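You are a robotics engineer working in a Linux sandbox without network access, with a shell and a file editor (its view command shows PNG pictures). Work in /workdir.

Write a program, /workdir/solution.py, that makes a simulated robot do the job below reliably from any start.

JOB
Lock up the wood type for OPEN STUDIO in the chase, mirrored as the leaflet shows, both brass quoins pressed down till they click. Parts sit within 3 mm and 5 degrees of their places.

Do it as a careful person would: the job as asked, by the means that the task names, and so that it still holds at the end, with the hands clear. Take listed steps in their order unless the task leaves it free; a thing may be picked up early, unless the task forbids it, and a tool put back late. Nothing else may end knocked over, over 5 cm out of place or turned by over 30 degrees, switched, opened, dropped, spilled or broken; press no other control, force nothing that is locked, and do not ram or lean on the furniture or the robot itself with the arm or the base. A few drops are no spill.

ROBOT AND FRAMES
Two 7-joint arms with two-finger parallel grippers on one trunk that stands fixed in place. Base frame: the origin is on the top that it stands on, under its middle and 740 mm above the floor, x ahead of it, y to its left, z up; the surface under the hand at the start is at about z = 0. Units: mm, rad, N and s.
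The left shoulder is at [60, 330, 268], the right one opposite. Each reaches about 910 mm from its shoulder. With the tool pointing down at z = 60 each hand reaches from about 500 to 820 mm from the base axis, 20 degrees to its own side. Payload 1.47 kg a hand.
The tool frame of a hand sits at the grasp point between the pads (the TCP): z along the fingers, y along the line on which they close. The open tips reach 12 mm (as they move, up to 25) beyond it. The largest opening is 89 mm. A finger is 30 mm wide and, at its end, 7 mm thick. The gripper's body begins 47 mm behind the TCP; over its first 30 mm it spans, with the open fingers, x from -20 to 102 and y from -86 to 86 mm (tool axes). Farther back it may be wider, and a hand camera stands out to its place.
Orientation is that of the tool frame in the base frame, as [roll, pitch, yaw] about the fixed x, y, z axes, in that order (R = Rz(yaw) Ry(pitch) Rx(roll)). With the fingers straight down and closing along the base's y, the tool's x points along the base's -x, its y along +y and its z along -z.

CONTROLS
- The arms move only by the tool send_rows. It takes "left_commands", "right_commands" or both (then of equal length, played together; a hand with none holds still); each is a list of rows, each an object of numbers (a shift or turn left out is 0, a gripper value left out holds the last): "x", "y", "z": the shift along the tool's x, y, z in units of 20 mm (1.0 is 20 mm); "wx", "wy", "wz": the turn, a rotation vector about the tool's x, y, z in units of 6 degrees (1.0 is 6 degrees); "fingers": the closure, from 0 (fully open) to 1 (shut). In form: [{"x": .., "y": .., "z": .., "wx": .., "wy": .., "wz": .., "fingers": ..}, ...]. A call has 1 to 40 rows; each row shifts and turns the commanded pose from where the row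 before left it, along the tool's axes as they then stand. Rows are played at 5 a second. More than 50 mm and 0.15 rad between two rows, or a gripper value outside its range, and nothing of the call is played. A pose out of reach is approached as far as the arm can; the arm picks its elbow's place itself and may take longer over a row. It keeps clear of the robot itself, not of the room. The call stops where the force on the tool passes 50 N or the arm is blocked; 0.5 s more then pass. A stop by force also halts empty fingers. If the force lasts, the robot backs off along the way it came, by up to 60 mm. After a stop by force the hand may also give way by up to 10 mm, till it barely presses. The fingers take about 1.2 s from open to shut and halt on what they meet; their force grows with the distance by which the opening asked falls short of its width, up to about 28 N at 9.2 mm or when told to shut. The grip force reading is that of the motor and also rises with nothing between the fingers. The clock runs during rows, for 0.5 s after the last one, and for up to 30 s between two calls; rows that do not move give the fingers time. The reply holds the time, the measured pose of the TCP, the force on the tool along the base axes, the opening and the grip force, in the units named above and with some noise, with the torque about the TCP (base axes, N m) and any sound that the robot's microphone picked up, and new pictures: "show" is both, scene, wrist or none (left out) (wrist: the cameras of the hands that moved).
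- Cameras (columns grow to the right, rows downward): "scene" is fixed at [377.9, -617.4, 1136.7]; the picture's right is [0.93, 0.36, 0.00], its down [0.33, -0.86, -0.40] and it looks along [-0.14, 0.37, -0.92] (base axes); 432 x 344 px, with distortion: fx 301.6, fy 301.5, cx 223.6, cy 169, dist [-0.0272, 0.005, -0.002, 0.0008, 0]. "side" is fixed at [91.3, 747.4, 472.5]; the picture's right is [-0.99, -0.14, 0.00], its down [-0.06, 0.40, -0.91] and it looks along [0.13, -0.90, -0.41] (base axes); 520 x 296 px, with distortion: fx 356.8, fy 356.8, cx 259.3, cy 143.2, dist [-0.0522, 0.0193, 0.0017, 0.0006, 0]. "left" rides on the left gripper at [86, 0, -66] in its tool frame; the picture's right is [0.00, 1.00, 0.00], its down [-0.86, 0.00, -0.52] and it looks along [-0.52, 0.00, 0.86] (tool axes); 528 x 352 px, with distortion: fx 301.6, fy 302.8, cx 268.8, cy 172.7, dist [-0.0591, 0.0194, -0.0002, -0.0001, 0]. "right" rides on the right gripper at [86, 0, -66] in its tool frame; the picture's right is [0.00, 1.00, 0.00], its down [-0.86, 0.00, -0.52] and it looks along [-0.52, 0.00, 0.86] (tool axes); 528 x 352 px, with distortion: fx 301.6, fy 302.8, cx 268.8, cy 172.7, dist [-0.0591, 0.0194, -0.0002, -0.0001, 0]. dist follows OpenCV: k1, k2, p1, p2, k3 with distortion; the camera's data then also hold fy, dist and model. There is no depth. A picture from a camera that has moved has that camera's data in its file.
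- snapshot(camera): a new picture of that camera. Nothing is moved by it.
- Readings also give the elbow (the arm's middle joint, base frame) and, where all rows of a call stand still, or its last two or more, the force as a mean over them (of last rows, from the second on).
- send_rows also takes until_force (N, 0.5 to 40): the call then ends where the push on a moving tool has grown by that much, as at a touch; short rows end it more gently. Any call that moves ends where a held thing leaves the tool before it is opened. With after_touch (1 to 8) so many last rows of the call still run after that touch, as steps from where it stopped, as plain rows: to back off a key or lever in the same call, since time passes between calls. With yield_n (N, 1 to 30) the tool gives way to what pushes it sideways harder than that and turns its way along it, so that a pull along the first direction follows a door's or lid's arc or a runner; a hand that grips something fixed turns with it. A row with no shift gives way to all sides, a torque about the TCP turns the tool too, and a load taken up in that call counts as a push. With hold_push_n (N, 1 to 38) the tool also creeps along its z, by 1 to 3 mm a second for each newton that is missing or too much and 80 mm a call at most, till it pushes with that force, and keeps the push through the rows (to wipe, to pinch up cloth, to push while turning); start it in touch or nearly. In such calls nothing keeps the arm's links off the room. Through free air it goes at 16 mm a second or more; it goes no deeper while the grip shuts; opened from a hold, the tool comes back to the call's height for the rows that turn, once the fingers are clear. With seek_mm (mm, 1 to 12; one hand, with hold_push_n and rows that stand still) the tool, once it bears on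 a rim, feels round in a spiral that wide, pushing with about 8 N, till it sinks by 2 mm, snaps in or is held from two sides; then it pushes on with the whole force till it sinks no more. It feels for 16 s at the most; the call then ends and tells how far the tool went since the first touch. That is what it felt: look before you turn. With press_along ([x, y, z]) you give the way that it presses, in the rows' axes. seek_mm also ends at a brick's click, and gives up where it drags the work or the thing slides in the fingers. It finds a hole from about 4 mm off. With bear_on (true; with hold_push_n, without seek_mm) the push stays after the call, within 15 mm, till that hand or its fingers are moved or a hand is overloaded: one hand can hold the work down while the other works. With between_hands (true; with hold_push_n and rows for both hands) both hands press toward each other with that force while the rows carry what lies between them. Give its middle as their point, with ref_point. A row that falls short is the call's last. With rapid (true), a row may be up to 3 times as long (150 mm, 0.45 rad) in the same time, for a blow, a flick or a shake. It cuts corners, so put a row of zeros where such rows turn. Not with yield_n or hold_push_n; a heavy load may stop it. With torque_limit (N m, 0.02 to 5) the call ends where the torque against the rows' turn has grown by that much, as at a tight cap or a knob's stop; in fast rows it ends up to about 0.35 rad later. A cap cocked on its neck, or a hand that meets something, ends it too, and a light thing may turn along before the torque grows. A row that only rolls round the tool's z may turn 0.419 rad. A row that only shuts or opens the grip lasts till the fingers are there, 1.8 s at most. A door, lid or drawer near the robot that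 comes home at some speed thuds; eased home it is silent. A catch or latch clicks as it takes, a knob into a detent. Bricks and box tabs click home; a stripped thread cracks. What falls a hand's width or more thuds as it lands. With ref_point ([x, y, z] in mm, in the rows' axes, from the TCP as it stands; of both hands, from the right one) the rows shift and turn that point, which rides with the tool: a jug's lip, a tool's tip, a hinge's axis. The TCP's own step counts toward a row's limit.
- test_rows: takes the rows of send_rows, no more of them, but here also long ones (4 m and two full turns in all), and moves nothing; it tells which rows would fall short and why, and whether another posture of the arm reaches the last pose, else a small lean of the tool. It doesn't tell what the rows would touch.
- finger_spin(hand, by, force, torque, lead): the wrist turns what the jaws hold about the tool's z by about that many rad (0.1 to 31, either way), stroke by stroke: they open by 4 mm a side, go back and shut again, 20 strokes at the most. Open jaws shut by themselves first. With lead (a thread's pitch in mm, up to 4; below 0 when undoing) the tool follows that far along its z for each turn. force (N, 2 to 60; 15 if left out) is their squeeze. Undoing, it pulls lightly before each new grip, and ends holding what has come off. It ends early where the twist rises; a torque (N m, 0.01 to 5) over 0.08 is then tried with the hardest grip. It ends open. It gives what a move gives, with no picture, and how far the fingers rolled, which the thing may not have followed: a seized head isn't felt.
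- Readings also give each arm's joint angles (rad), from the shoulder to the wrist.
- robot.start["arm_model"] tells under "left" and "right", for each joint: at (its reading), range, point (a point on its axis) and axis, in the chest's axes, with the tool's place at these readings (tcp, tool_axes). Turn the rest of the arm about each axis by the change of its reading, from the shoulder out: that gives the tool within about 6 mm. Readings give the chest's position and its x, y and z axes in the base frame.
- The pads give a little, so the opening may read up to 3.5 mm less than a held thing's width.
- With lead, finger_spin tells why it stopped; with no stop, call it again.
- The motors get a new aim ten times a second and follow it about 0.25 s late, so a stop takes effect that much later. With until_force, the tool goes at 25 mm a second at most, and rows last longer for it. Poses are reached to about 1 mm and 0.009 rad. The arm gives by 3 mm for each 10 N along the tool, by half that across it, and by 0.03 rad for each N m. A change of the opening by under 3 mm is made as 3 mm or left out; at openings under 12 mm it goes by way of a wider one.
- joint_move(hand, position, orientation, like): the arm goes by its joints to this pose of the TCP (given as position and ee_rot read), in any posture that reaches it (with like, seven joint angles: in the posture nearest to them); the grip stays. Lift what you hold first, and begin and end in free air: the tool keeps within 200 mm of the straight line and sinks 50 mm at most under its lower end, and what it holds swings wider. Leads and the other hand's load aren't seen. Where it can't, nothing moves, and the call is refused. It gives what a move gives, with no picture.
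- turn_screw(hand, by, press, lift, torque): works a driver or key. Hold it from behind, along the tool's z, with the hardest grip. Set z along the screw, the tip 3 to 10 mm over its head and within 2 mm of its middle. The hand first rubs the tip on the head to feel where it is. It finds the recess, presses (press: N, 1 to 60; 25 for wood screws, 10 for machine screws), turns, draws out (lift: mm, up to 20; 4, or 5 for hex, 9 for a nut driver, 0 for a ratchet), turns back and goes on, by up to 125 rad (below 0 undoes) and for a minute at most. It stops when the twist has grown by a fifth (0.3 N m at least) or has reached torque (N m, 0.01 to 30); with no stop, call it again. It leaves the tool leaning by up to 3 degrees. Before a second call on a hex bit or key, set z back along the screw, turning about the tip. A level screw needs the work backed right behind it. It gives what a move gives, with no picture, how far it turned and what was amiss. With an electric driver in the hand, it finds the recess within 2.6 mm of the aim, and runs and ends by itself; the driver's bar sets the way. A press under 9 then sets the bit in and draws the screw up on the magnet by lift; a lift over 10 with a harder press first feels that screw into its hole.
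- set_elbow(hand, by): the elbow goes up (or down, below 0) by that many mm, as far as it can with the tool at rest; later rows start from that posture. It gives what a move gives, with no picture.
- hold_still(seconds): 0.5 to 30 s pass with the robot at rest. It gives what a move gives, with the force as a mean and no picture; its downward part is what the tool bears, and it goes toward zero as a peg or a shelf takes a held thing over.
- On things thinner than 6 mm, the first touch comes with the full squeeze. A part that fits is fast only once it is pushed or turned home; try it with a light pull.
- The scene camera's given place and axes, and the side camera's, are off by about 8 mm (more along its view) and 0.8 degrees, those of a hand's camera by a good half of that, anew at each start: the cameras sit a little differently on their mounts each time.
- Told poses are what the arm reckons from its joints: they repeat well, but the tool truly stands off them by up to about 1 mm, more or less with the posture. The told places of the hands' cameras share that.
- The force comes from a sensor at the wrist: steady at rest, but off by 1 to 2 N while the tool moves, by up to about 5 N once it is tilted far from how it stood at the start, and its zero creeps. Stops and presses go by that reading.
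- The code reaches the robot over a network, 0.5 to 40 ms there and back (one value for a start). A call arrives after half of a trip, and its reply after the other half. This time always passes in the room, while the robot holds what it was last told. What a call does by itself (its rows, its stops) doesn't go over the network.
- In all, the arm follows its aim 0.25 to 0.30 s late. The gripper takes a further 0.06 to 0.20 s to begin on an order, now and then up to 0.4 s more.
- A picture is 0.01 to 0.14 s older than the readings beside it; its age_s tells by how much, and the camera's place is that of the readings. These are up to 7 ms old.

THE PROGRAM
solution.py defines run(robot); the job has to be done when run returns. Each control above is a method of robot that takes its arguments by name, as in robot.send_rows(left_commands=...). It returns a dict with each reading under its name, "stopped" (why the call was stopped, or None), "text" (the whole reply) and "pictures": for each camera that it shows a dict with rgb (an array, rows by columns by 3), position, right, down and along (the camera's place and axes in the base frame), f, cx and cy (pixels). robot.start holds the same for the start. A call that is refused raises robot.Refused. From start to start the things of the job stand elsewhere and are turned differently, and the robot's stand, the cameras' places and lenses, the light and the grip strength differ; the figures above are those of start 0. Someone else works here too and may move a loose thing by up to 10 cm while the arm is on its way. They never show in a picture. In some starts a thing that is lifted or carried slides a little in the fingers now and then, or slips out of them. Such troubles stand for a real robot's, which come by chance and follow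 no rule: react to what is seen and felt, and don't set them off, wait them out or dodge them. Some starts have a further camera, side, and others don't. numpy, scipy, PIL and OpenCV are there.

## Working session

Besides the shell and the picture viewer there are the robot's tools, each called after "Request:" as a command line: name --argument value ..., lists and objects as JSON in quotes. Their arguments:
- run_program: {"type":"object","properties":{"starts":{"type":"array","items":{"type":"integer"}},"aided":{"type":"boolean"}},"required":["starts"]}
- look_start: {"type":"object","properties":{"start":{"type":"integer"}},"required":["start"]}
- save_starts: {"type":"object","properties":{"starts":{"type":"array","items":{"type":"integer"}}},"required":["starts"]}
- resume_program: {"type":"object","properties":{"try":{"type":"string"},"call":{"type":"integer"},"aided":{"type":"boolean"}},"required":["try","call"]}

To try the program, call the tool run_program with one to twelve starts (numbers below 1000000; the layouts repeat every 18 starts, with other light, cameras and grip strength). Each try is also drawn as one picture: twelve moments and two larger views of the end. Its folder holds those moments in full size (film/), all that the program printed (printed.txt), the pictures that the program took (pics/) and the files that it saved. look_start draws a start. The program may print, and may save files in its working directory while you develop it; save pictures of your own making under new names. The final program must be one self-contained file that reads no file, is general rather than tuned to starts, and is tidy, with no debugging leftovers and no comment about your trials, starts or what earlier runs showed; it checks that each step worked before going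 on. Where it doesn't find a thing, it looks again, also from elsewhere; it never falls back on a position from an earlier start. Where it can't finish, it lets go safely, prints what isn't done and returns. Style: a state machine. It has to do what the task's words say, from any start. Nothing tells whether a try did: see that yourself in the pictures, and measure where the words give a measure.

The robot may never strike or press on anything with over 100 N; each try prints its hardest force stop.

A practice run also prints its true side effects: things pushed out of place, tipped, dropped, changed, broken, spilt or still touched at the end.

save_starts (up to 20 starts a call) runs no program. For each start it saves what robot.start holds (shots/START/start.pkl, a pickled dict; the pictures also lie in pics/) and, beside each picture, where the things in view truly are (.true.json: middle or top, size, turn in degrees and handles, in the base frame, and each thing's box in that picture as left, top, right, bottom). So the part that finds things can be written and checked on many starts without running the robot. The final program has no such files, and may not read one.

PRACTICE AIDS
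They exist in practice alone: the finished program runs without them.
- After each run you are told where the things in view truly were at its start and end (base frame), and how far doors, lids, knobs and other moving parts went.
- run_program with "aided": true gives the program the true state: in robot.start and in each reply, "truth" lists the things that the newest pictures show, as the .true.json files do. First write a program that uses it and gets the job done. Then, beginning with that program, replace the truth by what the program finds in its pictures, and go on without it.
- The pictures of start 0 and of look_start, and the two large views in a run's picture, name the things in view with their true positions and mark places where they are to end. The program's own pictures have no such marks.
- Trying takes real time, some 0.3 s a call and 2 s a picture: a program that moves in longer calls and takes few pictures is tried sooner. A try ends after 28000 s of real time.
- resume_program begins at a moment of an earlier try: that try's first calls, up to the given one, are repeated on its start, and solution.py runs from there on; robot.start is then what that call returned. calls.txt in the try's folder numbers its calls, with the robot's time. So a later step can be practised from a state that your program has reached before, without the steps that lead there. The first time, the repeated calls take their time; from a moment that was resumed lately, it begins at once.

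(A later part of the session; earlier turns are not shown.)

```bash
cd /workdir && cat src/h_job.py
```

```text
# ------------------------------------------------------------------------------------ the job

class State(Enum):
    LOCATE, CALIBRATE, CHOOSE, SEARCH, RUMMAGE, APPROACH, PICK, SET_ASIDE, HAND_OVER, SET_IN, PUSH_HOME, \
        INSERT, PRESS, INSPECT, RECOVER, GIVE_UP, FINISH, DONE = range(18)


SNUG, TOLERANCE, TURN_TOLERANCE, PRESS_FORCE = 1.3, 3.0, 5.0, 36.0
TRIES_PER_PART, PUSHES_PER_PART, PRESSES, SEARCH_LOOKS, MOST_TROUBLES = 14, 7, 3, 60, 60


class Job:
    """The state machine: each state is the method of its name and returns the next state."""

    def __init__(self, robot):
        self.robot = robot
        self.hands = [Hand(robot, 'left'), Hand(robot, 'right')]
        self.bench = Bench(self.hands)
        self.planner = Planner(self.bench, self.hands)
        self.hand = self.hands[0]       # the one at work
        self.slot = self.part = self.grasp = None
        self.calibrated = self.inspected = False
        self.looks = self.bumps = self.troubles = 0
        self.visited = []

    def run(self):
        state = State.LOCATE
        while state is not State.DONE:
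            try:
                state = getattr(self, state.name.lower())()
            except (Trouble, self.robot.Refused) as trouble:
                print(f'{state.name}: {trouble}')
                self.troubles += 1
                if state in (State.GIVE_UP, State.FINISH):
                    state = State(state.value + 1)
                else:
                    state = State.RECOVER if self.troubles < MOST_TROUBLES else State.GIVE_UP

    # -------------------------------------------------------------------------------- moving about

    def rise(self, hand):
        """Lifts the hand and its load straight up out of whatever it is among."""
        points = hand_points(round(hand.width), False)
        if hand.load:
            points = np.r_[points, hand.load.box.corners()]
        lack = TRAVEL_FLOOR + 12 - apply(hand.target, points)[:, 2].min()
        if lack > 3:
            first = moved(hand.target, min(lack, 8) * Z)
            if not hand.follow(line(hand.target, first, 4) + line(first, moved(hand.target, lack * Z), 15)):
                raise Trouble(f'the {hand.name} hand could not rise: {hand.reply["stopped"]}')

    def travel(self, hand, goal, then=None, opening=OPEN, **options):
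        """Takes the hand through free air to the goal, if it can go on from there to the pose `then`."""
        self.rise(hand)
        hand.lift_elbow()
        path = self.planner.route(hand, goal)
        if path is None or not hand.would_reach(path + ([] if then is None else line(goal, then, ROW_SHIFT))):
            self.planner.barred.append((hand, goal if then is None else then))
            raise Trouble(f'the {hand.name} hand finds no way to {np.round(goal[:3, 3])}')
        rest = max('show' in options, int(abs(opening - hand.width) / 14) - len(path) if hand.load is None else 0)
        if not hand.follow(path + [goal] * rest, None if hand.load else opening, **options):
            raise Trouble(f'the {hand.name} hand stopped on its way: {hand.reply["stopped"] or "out of reach"}')

    def park(self, hand):
        if not hand.parked:
            bearing = 68 * hand.side
            spot = hand.shoulder * (1, 1, 0) + 400 * direction(bearing) + 200 * Z
            wind = np.clip(hand.joints[6], -120, 120)
            self.travel(hand, shift(*spot) @ pointing(bearing + 180 - wind))
            hand.straighten()
            hand.parked = True

    def use(self, hand):
        """Makes this hand the one at work, with the other out of its way."""
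        self.park(self.planner.other(hand))
        self.hand = hand
        return hand

    def look(self, hand, pose, focus=None):
        self.travel(self.use(hand), pose, show='wrist')
        return self.see(hand, focus)

    def look_at(self, point, focus=None):
        plan = self.planner.viewpoint(point, (140, 200), unlike=[self.hand.pose] * bool(focus))
        if plan:
            self.look(*plan, focus)

    def see(self, hand, focus=None):
        """Takes a picture and learns from it what it can."""
        view = hand.picture()
        if self.calibrated:
            if hand.load:
                self.measure_load(hand, view)
                view.screens.append(Box(hand.pose @ hand.load.pose, hand.load.box.half + 1))
            self.bench.align(hand, view)
            self.bench.observe(view, focus)
        return view

    def measure_load(self, hand, view):
        """Finds how the held part sits between the fingers."""
        fit = match_held(view, hand.pose, hand.load, [part.body for part in self.bench.parts()])
        hand.load = fit if fit.score > 0.8 * UNLIKE else Part(fit.kind, hand.load.pose)

    def examine(self, slot):
        """Looks at a slot's part from above and tells whether it could be made out."""
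        plan = self.planner.viewpoint(slot.part.middle, (120, 160), unlike=[self.hand.pose])
        return plan is not None and self.bench.check_forme(self.look(*plan), slot)

    def holds(self, hand):
        return hand.load is not None and abs(hand.width + 1.5 - hand.load.kind.extent(hand.load.pose)[1]) < 5

    def let_go(self, hand, wider):
        """Opens the jaws and returns the part where it was left."""
        load, hand.load = hand.load, None
        hand.grip(min(OPEN, load.kind.extent(load.pose)[1] + wider))
        return Part(load.kind, hand.pose @ load.pose, SURE, 1.0)

    # -------------------------------------------------------------------------------- states

    def locate(self):
        """Finds the chase and the leaflet, from other places if the first pictures don't show them."""
        bench, pictures = self.bench, self.robot.start['pictures']
        views = [hand.view_of(pictures[hand.name]) for hand in self.hands]
        fixed = [View(picture) for name, picture in pictures.items() if name in ('scene', 'side')]
        elsewhere = [(hand, shift(x, hand.side * y, 340) @ pointing(-hand.side * yaw))
                     for x, y, yaw in ((360, 150, -15), (380, 420, 45), (300, 0, 0)) for hand in self.hands]
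        while True:
            bench.chase = find_chase(views + fixed)
            bench.leaflet = None if bench.chase is None else find_leaflet(views, bench.chase)
            if bench.leaflet is not None:
                return State.CALIBRATE
            if not elsewhere:
                return State.GIVE_UP
            for hand in self.hands:
                hand.move(moved(hand.target, max(0, 340 - hand.target[2, 3]) * Z))
            views.append(self.look(*elsewhere.pop(0)))
            fixed = [View(self.robot.snapshot(camera='scene')['pictures']['scene'])]

    def calibrate(self):
        """Learns where each hand's camera truly sits by looking at the chase from several sides."""
        bench, views = self.bench, []
        middle = apply(bench.chase, CHASE_MIDDLE)
        far, near = sorted(self.hands, key=lambda hand: -np.linalg.norm(hand.shoulder - middle))
        self.park(near)
        for hand in far, near:
            self.use(hand).straighten()
            shots, result = [], None
            while result is None:
                plan = self.planner.viewpoint(middle, (170, 140), [hand], [tool for _, tool in shots])
                if plan is None or len(shots) > 7:
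                    raise Trouble(f'the {hand.name} camera does not make out the chase')
                shots.append((self.look(*plan), hand.told))
                result = calibrate(shots, bench.chase) if len(shots) > 3 else None
            hand.mount, chase = result
            if hand is far:
                bench.chase = chase
            hand.offset = apply(bench.chase, CHASE_MIDDLE) - apply(chase, CHASE_MIDDLE)
            for view, tool in shots:
                view.pose = moved(tool, hand.offset) @ hand.mount
                views.append(view)
        views_at_start = [Hand(self.robot, hand.name).view_of(self.robot.start['pictures'][hand.name]) for hand in self.hands]
        for hand, view in zip(self.hands, views_at_start):
            view.pose = view.pose @ inverse(CAMERA) @ hand.mount
        bench.leaflet = fit_pose(views + views_at_start, SHEET_EDGES, bench.leaflet, FLAT, (8, 5, 3, 2))[0]
        for view in views_at_start + views:
            bench.observe(view)
        self.calibrated = True
        return State.CHOOSE

    def choose(self):
        """Takes up the first step of the leaflet that is not yet done."""
        bench = self.bench
        if bench.mishaps:
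            return State.RUMMAGE
        for slot in bench.slots:
            self.slot = slot
            found = [part for part in bench.loose if part.kind is slot.kind]
            for part in found:
                if slot.part is None and bench.within_a_push(slot, part):
                    bench.fill(slot, part)
            if slot.part is None:
                if slot.is_quoin and not self.inspected:
                    return State.INSPECT
                if not found:
                    return State.SEARCH
                self.part = min(found, key=lambda part: (not bench.on_stone(part.middle),
                                                         distance(part.pose, self.hand.pose)))
                slot.tries, self.looks, self.visited = slot.tries + 1, 0, []
                return State.APPROACH if slot.tries <= TRIES_PER_PART else State.GIVE_UP
            if slot.is_quoin and not slot.locked and slot.pushes < PRESSES:
                return State.PRESS
            if not slot.is_quoin and self.way_home(slot) is not None:
                return State.PUSH_HOME
        return State.FINISH if self.inspected else State.INSPECT

    def search(self):
        """Takes one more look for a part: at others that may be it, at what was not made out, at unseen table."""
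        bench, kind = self.bench, self.slot.kind
        self.looks += 1
        if self.looks > SEARCH_LOOKS:
            return State.GIVE_UP

        def nearest_new(points):
            points = [point for point in points if all(np.linalg.norm(point - old) > 30 for old in self.visited)]
            return min(points, key=lambda point: np.linalg.norm(point - self.hand.pose[:3, 3]), default=None)

        alike = [part for part in bench.loose if part.kind.stuff == kind.stuff]
        survey = self.planner.survey_view()
        point = nearest_new([part.middle for part in bench.loose if bench.surplus(part.kind) > 0])
        if point is None and (self.looks % 3 == 0 or not survey):
            point = nearest_new(bench.leads + [part.middle for part in alike if not part.whole])
        if point is None and not survey:
            point = nearest_new([part.middle for part in bench.loose])
        if point is not None:
            self.visited.append(point)
            focus = next((part for part in bench.loose if part.box.gap(point) < 0), None)
            if focus is None and kind in bench.fallen:
                bench.mishaps.append((kind, point))
            else:
                self.look_at(point, focus)
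        elif survey:
            hand, pose, cells = survey
            bench.curiosity[cells] *= 0.2
            self.look(hand, pose)
        else:
            bench.seen[:], bench.curiosity[:], self.visited = False, 1, []
            bench.fallen.add(kind)
        return State.CHOOSE

    def rummage(self):
        """Looks from up to three sides at a place where a part may have fallen."""
        bench, views, poses = self.bench, [], []
        kind, point = bench.mishaps.pop()
        while bench.surplus(kind) < 0 and len(views) < 3:
            plan = self.planner.viewpoint(point, (140, 200), unlike=poses)
            if plan is None:
                break
            views.append(self.look(*plan))
            poses.append(self.hand.pose)
            bench.check_forme(views[-1], next((slot for slot in bench.slots[::-1] if slot.part), None))
        if bench.surplus(kind) < 0 and len(views) > 1:
            bench.rummage(views, kind, point)
        return State.CHOOSE

    def approach(self):
        """Hovers over the part and looks whether it still lies as it was last seen."""
        part = self.part
        grasp = self.grasp = self.planner.grasp(self.slot, part)
        if grasp is None:
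            if part.perched:
                self.bench.drop(part)
            else:
                self.look_at(part.middle, part)
            raise Trouble(f'no way to take the {part.kind.name}')
        before, tool = part.pose, part.pose @ grasp.pose
        hand = self.use(grasp.hand)
        self.travel(hand, moved(tool, LOOK_HEIGHT * Z), tool, show='wrist')
        self.see(hand, focus=part)
        if part not in self.bench.loose or part.kind is not self.slot.kind:
            return State.CHOOSE
        part.pose = part.kind.nearest_alike(part.pose, before)
        if distance(part.pose, before) > 10 or angle_between(part.pose, before) > 10 \
                or self.planner.judge_grasp(grasp, part) is None:
            if self.slot.tries > 4:
                self.planner.barred.append((hand, tool))
            return State.CHOOSE
        return State.PICK

    def pick(self):
        hand, part, grasp = self.hand, self.part, self.grasp
        tool = part.pose @ grasp.pose
        above = moved(tool, max(25.0, part.kind.extent(levelled(part.pose))[2]) * part.up)
        if not hand.follow(line(hand.target, above, 20) + [above] * 2, grasp.opening) \
                or hand.feel(tool, -part.up, 6) > 2:
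            part.grain = 2.0
            raise Trouble(f'the fingers met something above the {part.kind.name}')
        hand.grip(0)
        hand.load = Part(part.kind, inverse(grasp.pose))
        if not self.holds(hand):
            hand.load, part.grain = None, 2.0
            hand.grip(grasp.opening)
            raise Trouble(f'the jaws did not close on the {part.kind.name}')
        self.bench.loose.remove(part)
        self.bumps = 0
        self.rise(hand)
        if grasp.to_hand_over:
            return State.HAND_OVER
        if grasp.rest is not None:
            return State.SET_ASIDE
        return State.INSERT if self.slot.is_quoin else State.SET_IN

    def set_aside(self):
        """Leaves the held part on a free patch of table, turned over if the grasp was chosen for that."""
        hand, planner = self.hand, self.planner
        kind, present = hand.load.kind, levelled(hand.pose @ hand.load.pose)
        wanted = [] if self.grasp.rest is None else [[self.grasp.rest]]
        for slot, rests in itertools.product((self.slot, None), wanted + [[present], kind.rests]):
            goal = planner.spot(hand, hand.load, rests, hand.pose, slot)
            if goal is not None:
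                break
        else:
            raise Trouble(f'no room to put the {kind.name} down')
        tool = goal @ inverse(hand.load.pose)
        self.travel(hand, moved(tool, (TRAVEL_FLOOR + 14) * Z), tool, show='wrist')
        self.see(hand)
        tool = goal @ inverse(hand.load.pose)
        if planner.room(hand, tool, hand.width) < -1.5 or \
                clearance(kind.box.placed(goal).surface(6), self.bench.obstacles()[1:]) < 8:
            raise Trouble(f'the {kind.name} cannot go down there')
        hand.move(moved(tool, 26 * Z), 15)
        if hand.feel(tool, -Z, 3.5, beyond=1.5, slow=4) > 4 and self.bumps < 2 or not self.holds(hand):
            self.bumps += 1
            self.planner.barred.append((hand, tool))
            raise Trouble(f'the {kind.name} met something on its way down')
        part = self.let_go(hand, 14)
        part.pose = shift(*part.middle[:2], goal[2, 3]) @ frame(goal[:3, :3])
        self.bench.loose.append(part)
        self.bench.fallen.add(kind)
        self.rise(hand)
        return State.CHOOSE

    def hand_over(self):
        """Stands the reglet on edge by passing it to the other hand, each hand leaning half of the way."""
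        giver, planner = self.hand, self.planner
        taker = planner.other(giver)
        plan = planner.meeting(giver, self.slot)
        if plan is None:
            raise Trouble('the hands find no place to meet')
        pose, grasp = plan
        give = pose @ inverse(giver.load.pose)
        self.travel(giver, give, show='wrist')
        self.see(giver)
        pose = giver.pose @ giver.load.pose
        try:
            self.travel(taker, pose @ grasp.pose @ shift(z=-60), pose @ grasp.pose, show='wrist')
        except Trouble:
            planner.barred.append((giver, give))
            raise
        fit = match([taker.picture()], REGLET, pose, np.array([3, 3, 3, 0.02, 0.02, 0.02]), (6, 4, 3, 2, 1.5, 1),
                    planner.body_of(giver, giver.pose, giver.width + 2))
        giver.read(taker.reply)
        if fit.score < UNLIKE or not self.holds(giver):
            raise Trouble('the reglet is not where the other hand should hold it')
        tool = fit.pose @ grasp.pose
        taker.move(tool @ shift(z=-25), 8, opening=grasp.width + 24)
        if taker.feel(tool, tool[:3, 2], 6) > 2.5:
            raise Trouble('the hands touched as they met')
        taker.grip(0)
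        taker.load = Part(REGLET, inverse(grasp.pose))
        if not self.holds(taker):
            taker.load = None
            taker.grip(grasp.width + 24)
            raise Trouble('the reglet was not taken over')
        self.let_go(giver, 24)
        self.hand, self.grasp = taker, grasp
        giver.move(giver.target @ shift(z=-70), 20)
        self.use(taker)
        return State.SET_IN

    def set_in(self):
        """Lets the held part go near its slot, slid up against its neighbour."""
        hand, slot, bench = self.hand, self.slot, self.bench
        goal = self.planner.set_down(hand, slot)
        if goal is not None:
            tool = goal @ inverse(hand.load.pose)
            self.travel(hand, moved(tool, (bench.place_of(slot)[2, 3] + 38 - goal[2, 3]) * Z), tool, show='wrist')
            bench.check_forme(self.see(hand))
            goal = self.planner.set_down(hand, slot)
        if goal is None or hand.load.score < UNLIKE and slot.tries < 3:
            raise Trouble(f'the {slot.kind.name} cannot go in as it is held')
        tool = goal @ inverse(hand.load.pose)
        if distance(tool, hand.pose) > 55:
            return State.SET_IN
        hand.move(moved(tool, (bench.place_of(slot)[2, 3] + 27 - goal[2, 3]) * Z), 10)
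        if hand.feel(tool, -Z, 5, slow=3, step=1) > 2.5 or not self.holds(hand):
            raise Trouble(f'the {slot.kind.name} met something on its way down')
        along = bench.outward(slot.along)
        if slot.kind.stuff == 'wood':
            way = (bench.place_of(slot) - goal)[:3, 3] @ along
            hand.feel(moved(hand.target, way * along), along, 2.5, beyond=4, slow=way + 4)
        part = self.let_go(hand, RELEASE)
        part.pose = shift(*part.middle[:2], bench.place_of(slot)[2, 3]) @ frame(goal[:3, :3])
        bench.fill(slot, part)
        if slot.kind.stuff == 'wood':
            hand.follow([moved(hand.target, -2.5 * along)] * 2)
        return State.PUSH_HOME

    def way_home(self, slot):
        """The direction (chase axes) in which the slot's part has yet to be pushed, or None."""
        offset, angle = self.bench.error(slot)
        ways = [way for way in (slot.toward, slot.along) if -offset @ way > SNUG + 0.2 * slot.pushes]
        ways = [*slot.owed, *ways] + ([slot.toward] if angle > 2.5 else [])
        return ways[0] if ways and slot.pushes < PUSHES_PER_PART else None

    def push_home(self):
        """Pushes the part with one fingertip till it bears on its neighbour, and looks how it stands."""
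        slot, bench = self.slot, self.bench
        inward = self.way_home(slot)
        way, travel = bench.outward(inward), max(0.0, -bench.error(slot)[0] @ inward)
        slot.pushes, self.inspected = slot.pushes + 1, False
        pushed = slot.part
        for later in bench.slots[bench.slots.index(slot) + 1:]:
            behind = pushed.middle - way * (abs(way @ pushed.kind.extent(pushed.pose)) / 2 + 6)
            if later.part and later.part.box.gap(behind) < 1:
                pushed = later.part
        plan = self.planner.rake(pushed, way, travel)
        if plan is None:
            slot.owed = slot.owed[1:]
            self.examine(slot)
            raise Trouble(f'no room to push the {slot.kind.name} home')
        hand, opening, tool = plan
        top = TRAVEL_FLOOR + 12 - apply(tool, hand_points(round(opening), False))[:, 2].min()
        self.travel(self.use(hand), moved(tool, top * Z), tool, opening)
        hand.move(moved(tool, (top - 11) * Z), 6)
        if hand.feel(tool, -Z, 5) > 2:
            pushed.pose = moved(pushed.pose, -2 * way)
            self.examine(slot)
            raise Trouble(f'the finger met something behind the {slot.kind.name}')
        stroke = RAKE_GAP + travel
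        short = hand.feel(moved(tool, stroke * way), way, 4, beyond=4.5, slow=9, step=0.6)
        felt_home = -4 < short < 1.5 and not slot.kind.glyph
        pushed.pose = moved(pushed.pose, np.clip(travel - short, 0, travel) * way)
        if felt_home or slot.kind.glyph or slot.pushes > 3:
            slot.owed = slot.owed[1:]
        clear = moved(hand.target, Z - min(6, stroke - short) * way)
        lifted = moved(clear, 25 * Z)
        end = moved(lifted, 75 * Z + (slot.part.middle - lifted[:3, 3]) * (1, 1, 0))
        hand.follow(line(hand.target, clear, 2.5) + [clear] + line(clear, lifted, 13))
        self.rise(hand)
        hand.follow(line(hand.target, end, 25) + [end] * 3, OPEN, show='wrist')
        if not (bench.check_forme(self.see(hand), slot) or felt_home or self.examine(slot) or self.examine(slot)):
            bench.drop(slot.part)
            raise Trouble(f'the {slot.kind.name} does not stand where it was pushed')
        return State.CHOOSE

    def insert(self):
        """Lowers the quoin between its lugs, trying a little to either side where it catches."""
        hand, slot, bench = self.hand, self.slot, self.bench
        place = slot.kind.nearest_alike(bench.place_of(slot), self.grasp_goal())
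        tool = place @ inverse(hand.load.pose)
        self.travel(hand, moved(tool, 38 * Z), moved(tool, 5 * Z), show='wrist')
        self.see(hand)
        tool = place @ inverse(hand.load.pose)
        tips = apply(tool, hand_points(round(hand.width), True))[:, 2].min() - STONE_HEIGHT
        lift = max(1.0, LONG_BAR.size[2] + 1.5 - tips)
        if lift > 10 or tool[2, 2] > -0.97 or hand.load.score < UNLIKE and slot.tries < 4:
            raise Trouble(f'the {slot.kind.name} cannot go in as it is held')
        for along, toward in itertools.product((0, 1, -1, 2, -2), (0, -1.3)):
            there = moved(tool, bench.outward(along * slot.along + toward * slot.toward))
            hand.move(moved(there, 21 * Z), 8)
            depth = lift + hand.feel(moved(there, lift * Z), -Z, 4, slow=21, step=0.8)
            if not self.holds(hand):
                raise Trouble(f'the {slot.kind.name} left the fingers')
            if depth < WALL_HEIGHT - 3:
                bench.fill(slot, self.let_go(hand, RELEASE))
                self.rise(hand)
                return State.PRESS
            hand.move(moved(hand.target, (21 - depth) * Z), 5)
        bar = bench.slots[bench.slots.index(slot) - 2]
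        bar.owed, bar.pushes = (bar.toward,), 0
        raise Trouble(f'the {slot.kind.name} does not go between its lugs')

    def grasp_goal(self):
        """Of the two ways round that the held part fits its slot, the easier one for the arm."""
        hand, place = self.hand, self.bench.place_of(self.slot)
        options = [place @ same for same in self.slot.kind.alike]
        return options[int(np.argmin(self.planner.effort(hand, [pose @ inverse(hand.load.pose) for pose in options])))]

    def press(self):
        """Presses the quoin down with the shut fingertips till it clicks."""
        hand, slot, bench = self.hand, self.slot, self.bench
        place, toward = bench.place_of(slot), bench.outward(slot.toward)
        tools = [tool_at(place[:3, 3] + slot.kind.size[2] / 2 * Z, side * toward, -Z, 2) for side in (1, -1)]
        tool = tools[int(np.argmin(self.planner.effort(hand, tools)))]
        slot.pushes, self.inspected = slot.pushes + 1, False
        if distance(hand.target, tool) > 45:
            self.travel(hand, moved(tool, 25 * Z), tool)
        hand.grip(0)
        hand.move(moved(tool, 16 * Z), 6)
        hand.follow(line(hand.target, moved(tool, -17 * Z), 0.9), until_force=PRESS_FORCE)
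        proud, slot.locked = (hand.pose - tool)[2, 3], 'snap' in hand.reply.get('heard', '')
        slot.part.pose = moved(slot.kind.nearest_alike(place, slot.part.pose), (not slot.locked) * proud * Z)
        hand.move(moved(tool, 30 * Z), 10)
        if proud > 3 and not slot.locked and slot.pushes > 1:
            bench.loose.append(slot.part)
            slot.part = None
            raise Trouble(f'the {slot.kind.name} does not go down')
        return State.CHOOSE

    def inspect(self):
        """Looks the whole forme over."""
        plan = self.planner.viewpoint(apply(self.bench.chase, CHASE_MIDDLE), (150, 190))
        self.inspected = True
        if plan:
            self.bench.check_forme(self.look(*plan))
        return State.CHOOSE

    def recover(self):
        """Gets the hands clear after a mishap and takes note of a part that has left them."""
        for hand in self.hands:
            hand.follow([hand.target])
            if hand.load and not self.holds(hand):
                self.bench.drop(Part(hand.load.kind, hand.pose @ hand.load.pose))
                hand.load = None
                hand.follow([moved(hand.target, 30 * Z)])
        holder = next((hand for hand in self.hands if hand.load), None)
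        for hand in self.hands:
            if holder and hand is not holder and not hand.parked:
                hand.move(hand.target @ shift(z=-50), 20)
            self.rise(hand)
        if not self.calibrated:
            return State.LOCATE if self.bench.leaflet is None else State.CALIBRATE
        if holder:
            self.use(holder)
            self.grasp.rest = None
            return State.SET_ASIDE
        return State.CHOOSE

    def give_up(self):
        """Puts down whatever is held: on a free patch of table, or else straight below."""
        for hand in self.hands:
            try:
                if hand.load:
                    self.hand = hand
                    self.set_aside()
            except (Trouble, self.robot.Refused):
                if hand.load:
                    hand.feel(moved(hand.target, -hand.target[2, 3] * Z), -Z, 4)
                    self.let_go(hand, 14)
                self.rise(hand)
        return State.FINISH

    def finish(self):
        for slot in self.bench.slots:
            if slot.part is None:
                print(f'not done: the {slot.kind.name} is not in the chase')
                continue
            offset, angle = self.bench.error(slot)
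            if np.linalg.norm(offset) > TOLERANCE or angle > TURN_TOLERANCE:
                print(f'not done: the {slot.kind.name} is {np.linalg.norm(offset):.1f} mm and {angle:.0f} degrees off')
            if slot.is_quoin and not slot.locked:
                print(f'not done: the {slot.kind.name} has not clicked')
        self.park(self.hand)
        return State.DONE


def run(robot):
    Job(robot).run()
```

```bash
cd /workdir && cat src/a_geometry.py src/b_models.py src/c_vision.py
```

```text
"""Lock up the wood type for OPEN STUDIO in the chase, as the leaflet shows it.

Lengths are in mm and angles in degrees unless a name says otherwise. A pose is a 4 x 4 matrix.
"""
import copy
import itertools
from dataclasses import dataclass
from enum import Enum
from functools import lru_cache

import cv2
import numpy as np
from scipy.ndimage import map_coordinates
from scipy.optimize import least_squares
from scipy.spatial.transform import Rotation

# ------------------------------------------------------------------------------------ geometry

X, Y, Z = np.eye(3)


def unit(v):
    return v / np.maximum(np.linalg.norm(v, axis=-1, keepdims=True), 1e-9)


def wrap(angle):
    return (angle + 180.0) % 360.0 - 180.0


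def frame(rotation=np.eye(3), position=(0, 0, 0)):
    pose = np.eye(4)
    pose[:3, :3], pose[:3, 3] = rotation, position
    return pose


def shift(x=0.0, y=0.0, z=0.0):
    return frame(position=(x, y, z))


def turn(axis, angle):
    return frame(cv2.Rodrigues(np.radians(angle) * np.asarray(axis, float))[0])


def twist(step):
    """The pose of a shift and a rotation vector (rad)."""
    return frame(cv2.Rodrigues(np.array(step[3:], float))[0], step[:3])


def inverse(pose):
    return frame(pose[:3, :3].T, -pose[:3, :3].T @ pose[:3, 3])


def apply(pose, points):
    """The points as a pose, or each of several poses, places them."""
    points = np.asarray(points, float)
    if pose.ndim == 3:
        return points @ pose[:, :3, :3].transpose(0, 2, 1) + pose[:, None, :3, 3]
    return points @ pose[:3, :3].T + pose[:3, 3]


def moved(pose, offset):
    return frame(pose[:3, :3], pose[:3, 3] + offset)


def rotation_between(a, b):
    """The rotation vector (rad, in the axes of pose a) that turns a into b."""
    return Rotation.from_matrix(a[:3, :3].T @ b[:3, :3]).as_rotvec()


def angle_between(a, b):
    return np.degrees(np.arccos(np.clip((np.sum(a[:3, :3] * b[:3, :3]) - 1) / 2, -1, 1)))


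def distance(a, b):
    return np.linalg.norm(a[:3, 3] - b[:3, 3])


def blend(a, b, share):
    return moved(a @ twist(np.r_[0, 0, 0, share * rotation_between(a, b)]), share * (b[:3, 3] - a[:3, 3]))


def heading(vector):
    return np.degrees(np.arctan2(vector[..., 1], vector[..., 0]))


def direction(angle):
    return np.array([np.cos(np.radians(angle)), np.sin(np.radians(angle)), 0.0])


@dataclass
class Box:
    pose: np.ndarray
    half: np.ndarray

    @staticmethod
    def between(low, high, pose=np.eye(4)):
        low, high = np.array(low, float), np.array(high, float)
        return Box(pose @ shift(*(low + high) / 2), np.abs(high - low) / 2)

    def placed(self, pose):
        return Box(pose @ self.pose, self.half)

    def corners(self):
        return apply(self.pose, np.array(list(itertools.product((-1, 1), repeat=3))) * self.half)

    def bounds(self):
        extent = np.abs(self.pose[:3, :3]) @ self.half
        return self.pose[:3, 3] - extent, self.pose[:3, 3] + extent

    def surface(self, spacing):
        ticks = [np.linspace(-h, h, int(np.ceil(2 * h / spacing)) + 1) for h in self.half]
        grid = np.stack(np.meshgrid(*ticks), -1).reshape(-1, 3)
        return apply(self.pose, grid[(np.abs(grid) > self.half - 1e-6).any(1)])

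    def gap(self, points):
        """The signed distance of each point from the box."""
        over = np.abs((points - self.pose[:3, 3]) @ self.pose[:3, :3]) - self.half
        return np.linalg.norm(np.maximum(over, 0), axis=-1) + np.minimum(over.max(-1), 0)

    def hides(self, points, eye):
        """Whether the box stands between the eye and each point."""
        start = (points - self.pose[:3, 3]) @ self.pose[:3, :3]
        way = (eye - points) @ self.pose[:3, :3] + 1e-9
        a, b = (-self.half - start) / way, (self.half - start) / way
        return np.maximum(np.minimum(a, b).max(-1), 0.003) < np.minimum(np.maximum(a, b).min(-1), 1)


class Column(Box):
    """An upright cylinder that stands on the table."""

    def __init__(self, foot, radius, height):
        super().__init__(shift(foot[0], foot[1], height / 2), np.array([radius, radius, height / 2]))

    def gap(self, points):
        local = points - self.pose[:3, 3]
        return np.maximum(np.linalg.norm(local[..., :2], axis=-1) - self.half[0], np.abs(local[..., 2]) - self.half[2])


def clearance(points, obstacles, enough=25.0):
    """The least gap between the points and the obstacles, up to `enough`."""
    points = points.reshape(-1, 3)
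    low, high, least = points.min(0), points.max(0), enough
    for obstacle in obstacles:
        start, end = obstacle.bounds()
        if (start - least < high).all() and (end + least > low).all():
            near = points[((points > start - abs(least)) & (points < end + abs(least))).all(1)]
            least = min(least, obstacle.gap(near).min(initial=enough))
    return least

# ------------------------------------------------------------------------------------ what things look like

WARM, COLD, RED, DARK, LIGHT, BROWN = range(6)
# For each kind of edge: two mixes of log colours, at least one of which is greater inside it than outside.
POLARITY = np.array([[(1, 0, -1)] * 2, [(-1, 0, 1)] * 2, [(1, -1, 0)] * 2, [(0, -1, 0)] * 2, [(0, 1, 0)] * 2,
                     [(1, -1, 0), (0, -0.3, 0)]])


@dataclass
class Edges:
    """Points along edges, with the normals of the two faces that meet there."""
    point: np.ndarray
    tangent: np.ndarray
    first: np.ndarray
    second: np.ndarray
    style: np.ndarray
    crease: np.ndarray

    @staticmethod
    def join(pieces):
        return Edges(*(np.concatenate(column) for column in zip(*(vars(e).values() for e in pieces))))

    @staticmethod
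    def line(a, b, first, second, style, spacing, crease=False):
        a, b = np.array(a, float), np.array(b, float)
        count = max(1, int(round(np.linalg.norm(b - a) / spacing)))
        point = a + (b - a) * ((np.arange(count) + 0.5) / count)[:, None]
        return Edges(point, *(np.tile(v, (count, 1)) for v in (unit(b - a), first, second)),
                     np.full(count, style), np.full(count, crease))

    @staticmethod
    def prism(ring, low, high, style, spacing):
        """The level edges of an upright prism; its matter lies to the left of the ring's way round."""
        ring = np.c_[ring, np.zeros(len(ring))]
        pieces = []
        for a, b in zip(ring, np.roll(ring, -1, 0)):
            side = np.cross(unit(b - a), Z)
            pieces.append(Edges.line(a + high * Z, b + high * Z, Z, side, style, spacing))
            pieces.append(Edges.line(a + low * Z, b + low * Z, side, -Z, style, spacing))
        return Edges.join(pieces)

    @staticmethod
    def solid(faces, style, spacing):
        """The edges of a solid whose faces run counterclockwise, seen from outside."""
        sides = {(tuple(a), tuple(b)): unit(np.cross(face[1] - face[0], face[2] - face[1]))
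                 for face in faces for a, b in zip(face, np.roll(face, -1, 0))}
        return Edges.join([Edges.line(a, b, normal, sides[b, a], style, spacing, True)
                           for (a, b), normal in sides.items() if a < b])

    def placed(self, pose):
        rotation = pose[:3, :3].T
        return Edges(apply(pose, self.point), self.tangent @ rotation, self.first @ rotation,
                     self.second @ rotation, self.style, self.crease)

    def only(self, keep):
        return Edges(*(column[keep] for column in vars(self).values()))


def rectangle(x0, y0, x1, y1):
    return np.array([(x0, y0), (x1, y0), (x1, y1), (x0, y1)], float)


def rounded(*corners):
    """A ring through corners given as (x, y) or (x, y, radius)."""
    points, ring = np.array([corner[:2] for corner in corners], float), []
    for corner, before, at, after in zip(corners, np.roll(points, 1, 0), points, np.roll(points, -1, 0)):
        radius = corner[2] if len(corner) > 2 else 0
        for t in np.linspace(0, np.pi / 2, 2 + int(radius / 2)) if radius else [0]:
            point = at + radius * (unit(before - at) * (1 - np.sin(t)) + unit(after - at) * (1 - np.cos(t)))
            if not ring or min(np.linalg.norm(point - ring[k]) for k in (0, -1)) > 0.8:
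                ring.append(point)
    return np.array(ring)


def with_half_turn(*corners):
    """The ring made of these corners and their half turn about the middle."""
    return rounded(*corners, *((-c[0], -c[1], *c[2:]) for c in corners))


# The raised, mirrored faces of the type, with y toward the top of the letter.
GLYPHS = {
    'star': [np.array([(4.6 if k % 2 else 9.8) * direction(90 + 30 * k)[:2] for k in range(12)])],
    'O': [with_half_turn((13.1, -22.4, 13), (13.1, 22.4, 13)), with_half_turn((6.3, 16, 6.2), (6.3, -16, 6.2))],
    'P': [rounded((4.8, -22.4), (11.7, -22.4), (11.7, 22.4), (-11.7, 22.4, 13), (-11.7, -6.2, 13), (4.8, -6.2)),
          rounded((4.8, 0.2), (-4.9, 0.2, 6), (-4.9, 16, 6), (4.8, 16))],
    'E': [rounded((-10.5, -22.4), (10.5, -22.4), (10.5, 22.4), (-10.5, 22.4), (-10.5, 16), (3.8, 16), (3.8, 3.1),
                  (-7.2, 3.1), (-7.2, -3.1), (3.8, -3.1), (3.8, -16), (-10.5, -16))],
    'N': [with_half_turn((-14.1, -22.4), (-6.5, -22.4), (7.3, 7.3), (7.3, -22.4), (14.1, -22.4))],
    'S': [with_half_turn((-11.9, -22.4, 11.8), (11.9, -22.4, 11.8), (11.9, -8), (5.5, -8), (5.5, -16, 5.4),
                         (-5.5, -16, 5.4), (-5.5, -3.9, 5.5), (11.9, -2.3, 11.5))],
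    'T': [rounded((-3.4, -22.4), (3.4, -22.4), (3.4, 16), (11.2, 16), (11.2, 22.4), (-11.2, 22.4), (-11.2, 16),
                  (-3.4, 16))],
    'U': [rounded((-13.6, -22.4, 13.5), (13.6, -22.4, 13.5), (13.6, 22.4), (6.8, 22.4), (6.8, -16, 6.7),
                  (-6.8, -16, 6.7), (-6.8, 22.4), (-13.6, 22.4))],
    'D': [rounded((-12.6, -22.4, 13), (12.6, -22.4), (12.6, 22.4), (-12.6, 22.4, 13)),
          rounded((5.8, -16), (-5.8, -16, 7), (-5.8, 16, 7), (5.8, 16))],
    'I': [rectangle(-3.4, -22.4, 3.4, 22.4)],
}
RELIEF = 3.0


class Kind:
    """A sort of part. Its frame lies in its middle: x across it, y along it, z up as it stands in the chase."""

    def __init__(self, name, stuff, size, reversible=True, taper=None):
        self.name, self.stuff, self.size = name, stuff, np.array(size, float)
        self.glyph = GLYPHS.get(name, [])
        x, y, z = self.size / 2
        self.box = Box(np.eye(4), self.size / 2)
        top = z - RELIEF if self.glyph else z
        self.body = Box.between((-x, -y, -z), (x, y, top))
        aside, ahead, rise = taper or (0, 0, 0)
        levels = [(x - aside, y - ahead, -z)] + [(x, y, rise - z)] * bool(taper) + [(x, y, top)]
        rings = np.array([np.c_[rectangle(-a, -b, a, b), np.full(4, height)] for a, b, height in levels])
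        self.corners = rings.reshape(-1, 3)
        self.faces = [rings[0, ::-1], rings[-1]] + [np.array([low[k - 1], low[k], high[k], high[k - 1]])
                                                    for low, high in zip(rings, rings[1:]) for k in range(4)]
        self.core = Box(self.body.pose, self.body.half - 2).surface(6)
        style = BROWN if stuff == 'dark' else WARM
        self.edges = Edges.join([Edges.solid(self.faces, style, 2.5 + y / 40)] +
                                [Edges.prism(ring, top, z, RED if name == 'star' else COLD, 2.5)
                                 for ring in self.glyph])
        self.face = np.zeros((4 * int(size[1]), 4 * int(size[0])), np.uint8)
        cv2.fillPoly(self.face, [np.int32((ring + (x, y)) * 4) for ring in self.glyph], 1)
        rolls = [0] if self.glyph or taper else [0, 180] if x != z else [0, 90, 180, 270]
        self.alike = [turn(Z, yaw) @ turn(Y, roll) for yaw in ([0, 180] if reversible else [0]) for roll in rolls]
        self.rests = []
        for rest in [turn(Y, roll) for roll in (0, 90, -90, 180)] + [turn(X, a) for a in (90, -90) if y < 30]:
            if not any((rest @ same)[2] @ known[2] > 0.5 for known in self.rests for same in self.alike):
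                self.rests.append(rest)

    def extent(self, pose):
        """The part's size along the axes in which the pose is given."""
        return np.abs(pose[:3, :3]) @ self.size

    def nearest_alike(self, pose, other):
        """Of the poses that look like this one, the nearest to the other."""
        return min((pose @ same for same in self.alike), key=lambda option: angle_between(option, other))

    def upright(self, pose):
        return max((pose @ same)[2, 2] for same in self.alike) > 0.8

    def unhidden(self, pose, eye):
        """Which edge points the part itself leaves in sight."""
        points, eye = self.edges.point, apply(inverse(pose), eye)
        if not self.glyph:
            return np.ones(len(points), bool)
        seen = ~Box(self.body.pose, self.body.half - 0.2).hides(points, eye)
        top = self.size[2] / 2
        if eye[2] > top + 10:
            crossing = points + (eye - points) * ((top - points[:, 2]) / (eye[2] - points[:, 2]))[:, None]
            column, row = np.int32(4 * (crossing + self.size / 2)[:, :2]).T
            within = (column >= 0) & (column < self.face.shape[1]) & (row >= 0) & (row < self.face.shape[0])
            within &= (points[:, 2] < top - 1) & (self.edges.style == WARM)
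            seen[within] &= self.face[row[within], column[within]] == 0
        return seen


BLOCK_LENGTH, BLOCK_HEIGHT = 50.0, 23.0
BLOCKS = {name: Kind(name, 'wood', (width, BLOCK_LENGTH, BLOCK_HEIGHT), reversible=name not in 'PETUD')
          for name, width in dict(star=21.6, O=30, P=27, E=25, N=32, S=28, T=26, U=31, D=29, I=13).items()}
REGLET = Kind('reglet', 'wood', (12, 158, 18))
LONG_BAR = Kind('long bar', 'dark', (18, 158, 18))
SHORT_BAR = Kind('short bar', 'dark', (18, 112, 18))
LONG_QUOIN = Kind('long quoin', 'brass', (15.4, 56, 22), taper=(1.8, 2.2, 7))
SHORT_QUOIN = Kind('short quoin', 'brass', (15.4, 40, 22), taper=(1.8, 2.2, 7))
KINDS = [*BLOCKS.values(), REGLET, LONG_BAR, SHORT_BAR, LONG_QUOIN, SHORT_QUOIN]

# The chase's frame: x to the right and y toward the red head bar, as the leaflet draws it,
# with the origin on the stone, in the inner corner where the type is packed.
WIDTH, DEPTH, WALL, WALL_HEIGHT = 192.5, 147.0, 16.0, 14.0
STONE_HEIGHT, RIM = 20.0, (22.0, 26.0)
LUG = 5.0
LUGS = [Box.between((x - 2.5, -DEPTH, 0), (x + 2.5, LUG - DEPTH, WALL_HEIGHT)) for x in (-48, -110)]
LUGS += [Box.between((-WIDTH, y - 2.5, 0), (LUG - WIDTH, y + 2.5, WALL_HEIGHT)) for y in (-33, -79)]
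WALLS = [Box.between((-WIDTH - WALL, 0, 0), (WALL, WALL, WALL_HEIGHT)),
         Box.between((-WIDTH - WALL, -DEPTH - WALL, 0), (WALL, -DEPTH, WALL_HEIGHT)),
         Box.between((0, -DEPTH, 0), (WALL, 0, WALL_HEIGHT)),
         Box.between((-WIDTH - WALL, -DEPTH, 0), (-WIDTH, 0, WALL_HEIGHT))]
STONE = Box.between((-WIDTH - WALL - RIM[0], -DEPTH - WALL - RIM[1], -STONE_HEIGHT), (WALL + RIM[0], WALL + RIM[1], 0))
CHASE_MIDDLE = np.array([-WIDTH / 2, -DEPTH / 2, 0])


def chase_edges():
    pieces = [Edges.prism(rectangle(-WIDTH - WALL, -DEPTH - WALL, WALL, WALL), 0, WALL_HEIGHT, DARK, 6),
              Edges.prism(rectangle(-WIDTH, -DEPTH, 0, 0)[::-1], 0, WALL_HEIGHT, DARK, 6)]
    for x in (-WIDTH, 0):
        outward = np.sign(x + 1) * 1e-3 * X - Z
        pieces.append(Edges.line((x, 2, WALL_HEIGHT), (x, WALL - 2, WALL_HEIGHT), Z, outward, RED, 3))
    circle = np.array([4.2 * direction(a)[:2] for a in range(0, 360, 45)])
    for centre in rectangle(-WIDTH - WALL / 2, -DEPTH - WALL / 2, WALL / 2, WALL / 2):
        pieces.append(Edges.prism(circle + centre, WALL_HEIGHT, WALL_HEIGHT + 0.4, LIGHT, 6))
    edges = Edges.join(pieces)
    return edges.only(np.min([lug.gap(edges.point) for lug in LUGS], 0) > 4)


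CHASE_EDGES = chase_edges()

# The leaflet's frame: on the table at the middle of its foot, x pointing away from its reader.
SHEET_WIDTH, SHEET_LENGTH = 420.0, 297.0
SHEET_PLANE = shift(z=5) @ turn(Y, -59.7)
LEAFLET = [Box.between((0, -SHEET_WIDTH / 2, -6), (SHEET_LENGTH, SHEET_WIDTH / 2, 0), SHEET_PLANE),
           Box.between((0, -SHEET_WIDTH / 2, 0), (193, SHEET_WIDTH / 2, 4)),
           Box.between((0, -130, -160), (SHEET_LENGTH, 130, 0), SHEET_PLANE)]
SHEET_EDGES = Edges.prism(rectangle(0, -SHEET_WIDTH / 2, SHEET_LENGTH, SHEET_WIDTH / 2), -0.5, 0, LIGHT, 10)
SHEET_EDGES = SHEET_EDGES.placed(SHEET_PLANE)

# ------------------------------------------------------------------------------------ pictures

def ramp(value, low, high):
    return np.clip((value - low) / (high - low), 0, 1)


class View:
    """A picture, the pose of its camera, and the boxes that stand in its way."""

    def __init__(self, picture, pose=None, screens=()):
        axes = np.array([picture['right'], picture['down'], picture['along']], float).T
        self.pose = frame(Rotation.from_matrix(axes).as_matrix(), picture['position']) if pose is None else pose
        self.screens = list(screens)
        self.focal = np.array([picture['f'], picture.get('fy', picture['f'])], float)
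        self.centre = np.array([picture['cx'], picture['cy']], float)
        self.lens = np.array(picture.get('dist', np.zeros(5)), float)
        self.rgb = cv2.GaussianBlur(np.asarray(picture['rgb'], np.float32), (0, 0), 0.7)
        self.size = np.array(self.rgb.shape[1::-1])
        chroma = -np.diff(np.log(self.rgb + 8), axis=2)
        grey = (np.abs(chroma.sum(2)) < 0.22) & (self.rgb[..., 1] > 45)
        self.chroma = chroma - (np.median(chroma[grey], 0) if grey.any() else 0)
        self.red = ramp(self.chroma[..., 0] - self.chroma[..., 1], 0.25, 0.4)
        self.warm = ramp(self.chroma.sum(2), 0.1, 0.3) * (1 - self.red)

    @property
    def eye(self):
        return self.pose[:3, 3]

    def grain(self, point):
        """The size of a pixel at that point."""
        return np.linalg.norm(point - self.eye, axis=-1) / self.focal[0]

    def project(self, points):
        local = (points - self.eye) @ self.pose[:3, :3]
        flat = np.clip(local[..., :2] / np.maximum(local[..., 2:], 1.0), -3, 3)
        x, y = flat[..., 0], flat[..., 1]
        k1, k2, p1, p2, k3 = self.lens
        r2 = np.minimum(x * x + y * y, 2.0)
        radial = 1 + r2 * (k1 + r2 * (k2 + r2 * k3))
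        bent = np.stack([x * radial + 2 * p1 * x * y + p2 * (r2 + 2 * x * x),
                         y * radial + 2 * p2 * x * y + p1 * (r2 + 2 * y * y)], -1)
        return np.where(local[..., 2:] > 1.0, bent * self.focal + self.centre, -1e3)

    def rays(self, pixels):
        matrix = np.array([[self.focal[0], 0, self.centre[0]], [0, self.focal[1], self.centre[1]], [0, 0, 1]])
        flat = cv2.undistortPoints(np.array(pixels, float).reshape(-1, 1, 2), matrix, self.lens).reshape(-1, 2)
        return np.c_[flat, np.ones(len(flat))] @ self.pose[:3, :3].T

    def at_height(self, pixels, height):
        rays = self.rays(pixels)
        return self.eye + rays * ((height - self.eye[2]) / np.minimum(rays[:, 2], -1e-3))[:, None]

    def inside(self, pixels, border=3):
        return ((pixels > border) & (pixels < self.size - 1 - border)).all(-1)

    def shows(self, points, screens=(), border=3):
        seen = self.inside(self.project(points), border)
        for screen in itertools.chain(self.screens, screens):
            seen &= ~screen.hides(points, self.eye)
        return seen

    def sample(self, pixels, image=None):
        pixels = pixels.astype(np.float32)
        return cv2.remap(self.rgb if image is None else image, pixels[..., 0], pixels[..., 1],
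                         cv2.INTER_LINEAR, borderMode=cv2.BORDER_REPLICATE)

    def paint(self, image, rings, value, origin=0.0, scale=1):
        """Fills rings of 3-D points into an image that begins at the pixel `origin`."""
        cv2.fillPoly(image, [np.int32(16 * ((self.project(ring) - origin + 0.5) * scale - 0.5)) for ring in rings],
                     value, shift=4)

    def paint_box(self, image, box, origin=0.0):
        points = box.surface(25) if box.half.max() > 100 else box.corners()
        points = points[(points - self.eye) @ self.pose[:3, 2] > 5]
        if len(points) > 2:
            hull = cv2.convexHull(np.float32(self.project(points)), returnPoints=False)
            self.paint(image, [points[hull[:, 0]]], 1, origin)

    def covered(self, boxes, border=0):
        """The pixels that the boxes and the view's own screens take up."""
        mask = np.zeros(self.size[::-1], np.uint8)
        for box in itertools.chain(self.screens, boxes):
            self.paint_box(mask, box)
        return cv2.dilate(mask, np.ones((2 * border + 1,) * 2, np.uint8)) > 0

    def visible_edges(self, edges, screens=()):
        """The edges in sight, and which of them are outlines rather than creases."""
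        toward = unit(self.eye - edges.point)
        first, second = (edges.first * toward).sum(1), (edges.second * toward).sum(1)
        outline = (first > 0) != (second > 0)
        keep = outline | (edges.crease & (np.minimum(first, second) > 0.12))
        keep[keep] = self.shows(edges.point[keep], screens)
        return edges.only(keep), outline[keep]

    def find_edges(self, edges, outline, reach):
        """For each edge point: its pixel, outward normal, the offset to the best edge found, and its strength."""
        pixel = self.project(edges.point)
        along = unit(self.project(edges.point + 0.5 * edges.tangent) - pixel)
        normal = along[:, ::-1] * (1, -1)
        outward = self.project(edges.point + unit(edges.first + edges.second)) - pixel
        normal *= np.where((normal * outward).sum(1) < 0, -1, 1)[:, None]
        steps = np.arange(-np.ceil(2 * reach) - 2, np.ceil(2 * reach) + 2.1, 0.5)
        line = pixel[:, None] + steps[:, None] * normal[:, None]
        profile = sum(self.sample(line + k * along[:, None]) for k in (-0.8, 0, 0.8)) / 3
        change = profile[:, 4:-2] - profile[:, 2:-4]
        inner, outer = profile[:, :-6], profile[:, 6:]
        grey = change.mean(2, keepdims=True)
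        slope = np.sqrt(grey[..., 0] ** 2 + 3 * ((change - grey) ** 2).sum(2))
        level = 25 + 0.5 * (inner + outer).mean(2)
        sense = (np.log((inner + 8) / (outer + 8)) @ POLARITY[edges.style].transpose(0, 2, 1)).max(2)
        gate = np.where(outline[:, None], np.clip(0.45 + 7 * sense, 0.1, 1), 0.8)
        strength = gate * np.tanh(np.maximum(slope - 1.2, 0) / level / 0.09)
        offsets = steps[3:-3]
        peak = (slope >= np.roll(slope, 1, 1)) & (slope > np.roll(slope, -1, 1))
        peak[:, [0, -1]] = False
        best = np.argmax(peak * strength * np.exp(-0.5 * (offsets / reach) ** 2), 1)
        row = np.arange(len(best))
        before, at, after = (slope[row, best + k] for k in (-1, 0, 1))
        fine = np.clip(0.25 * (after - before) / np.maximum(2 * at - before - after, 1e-3), -0.3, 0.3)
        return pixel, normal, offsets[best] + fine, (peak * strength)[row, best]


FLAT = np.array([30, 30, 1e-3, 1e-5, 1e-5, 0.5])
LOOSE = np.array([30, 30, 8, 0.01, 0.01, 0.5])
FREE = np.array([30, 30, 30, 0.5, 0.5, 0.5])
SAGGING = np.array([0.1, 0.7, 3, 0.01, 0.1, 0.01])
SLIDING = np.array([3, 0.7, 3, 0.01, 0.1, 0.01])


def fit_pose(views, edges, pose, spread, reaches=(3, 2, 1.5, 1, 1), screens=(), axes=np.eye(4), sieve=None):
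    """Moves a model onto the edges in the pictures.

    `spread` says how far it may shift and turn (rad) along the given axes. Returns the pose, the
    share of its edges that the pictures bear out, and how many edge points were in sight.
    """
    pivot = frame(axes[:3, :3], apply(pose, edges.point.mean(0)))
    start, total, support, count = inverse(pivot) @ pose, np.zeros(6), 0.0, 0
    for reach in reaches:
        placed = edges.placed(pose)
        rows, offsets, strengths, weights = [], [], [], []
        for view in views:
            seen, outline = view.visible_edges(placed.only(sieve(pose, view.eye)) if sieve else placed, screens)
            if not len(outline):
                continue
            pixel, normal, offset, strength = view.find_edges(seen, outline, reach)
            pull = np.stack([((view.project(seen.point + 0.2 * axis) - pixel) * normal).sum(1) / 0.2
                             for axis in pivot[:3, :3].T], 1)
            lever = (seen.point - pivot[:3, 3]) @ pivot[:3, :3] - total[:3]
            rows.append(np.c_[pull, np.cross(lever, pull)])
            offsets.append(offset)
            strengths.append(strength)
            weights.append(np.where(outline, 1.0, 0.5))
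        count = sum(map(len, offsets))
        if count < 8:
            return pose, 0.0, count
        rows, offsets, strengths, weights = map(np.concatenate, (rows, offsets, strengths, weights))
        step = np.zeros(6)
        for scale in (reach, 0.6 * reach, 0.4 * reach, 0.4 * reach):
            weight = weights * strengths / (1 + ((offsets - rows @ step) / scale) ** 2) / 0.8 ** 2
            step = np.linalg.solve(rows.T @ (rows * weight[:, None]) + np.diag(spread ** -2.0),
                                   rows.T @ (weight * offsets) - total / spread ** 2)
        total += step
        pose = pivot @ twist(total) @ start
        support = np.average(strengths * np.exp(-0.5 * ((offsets - rows @ step) / 0.8) ** 2), weights=weights)
    return pose, support, count
```

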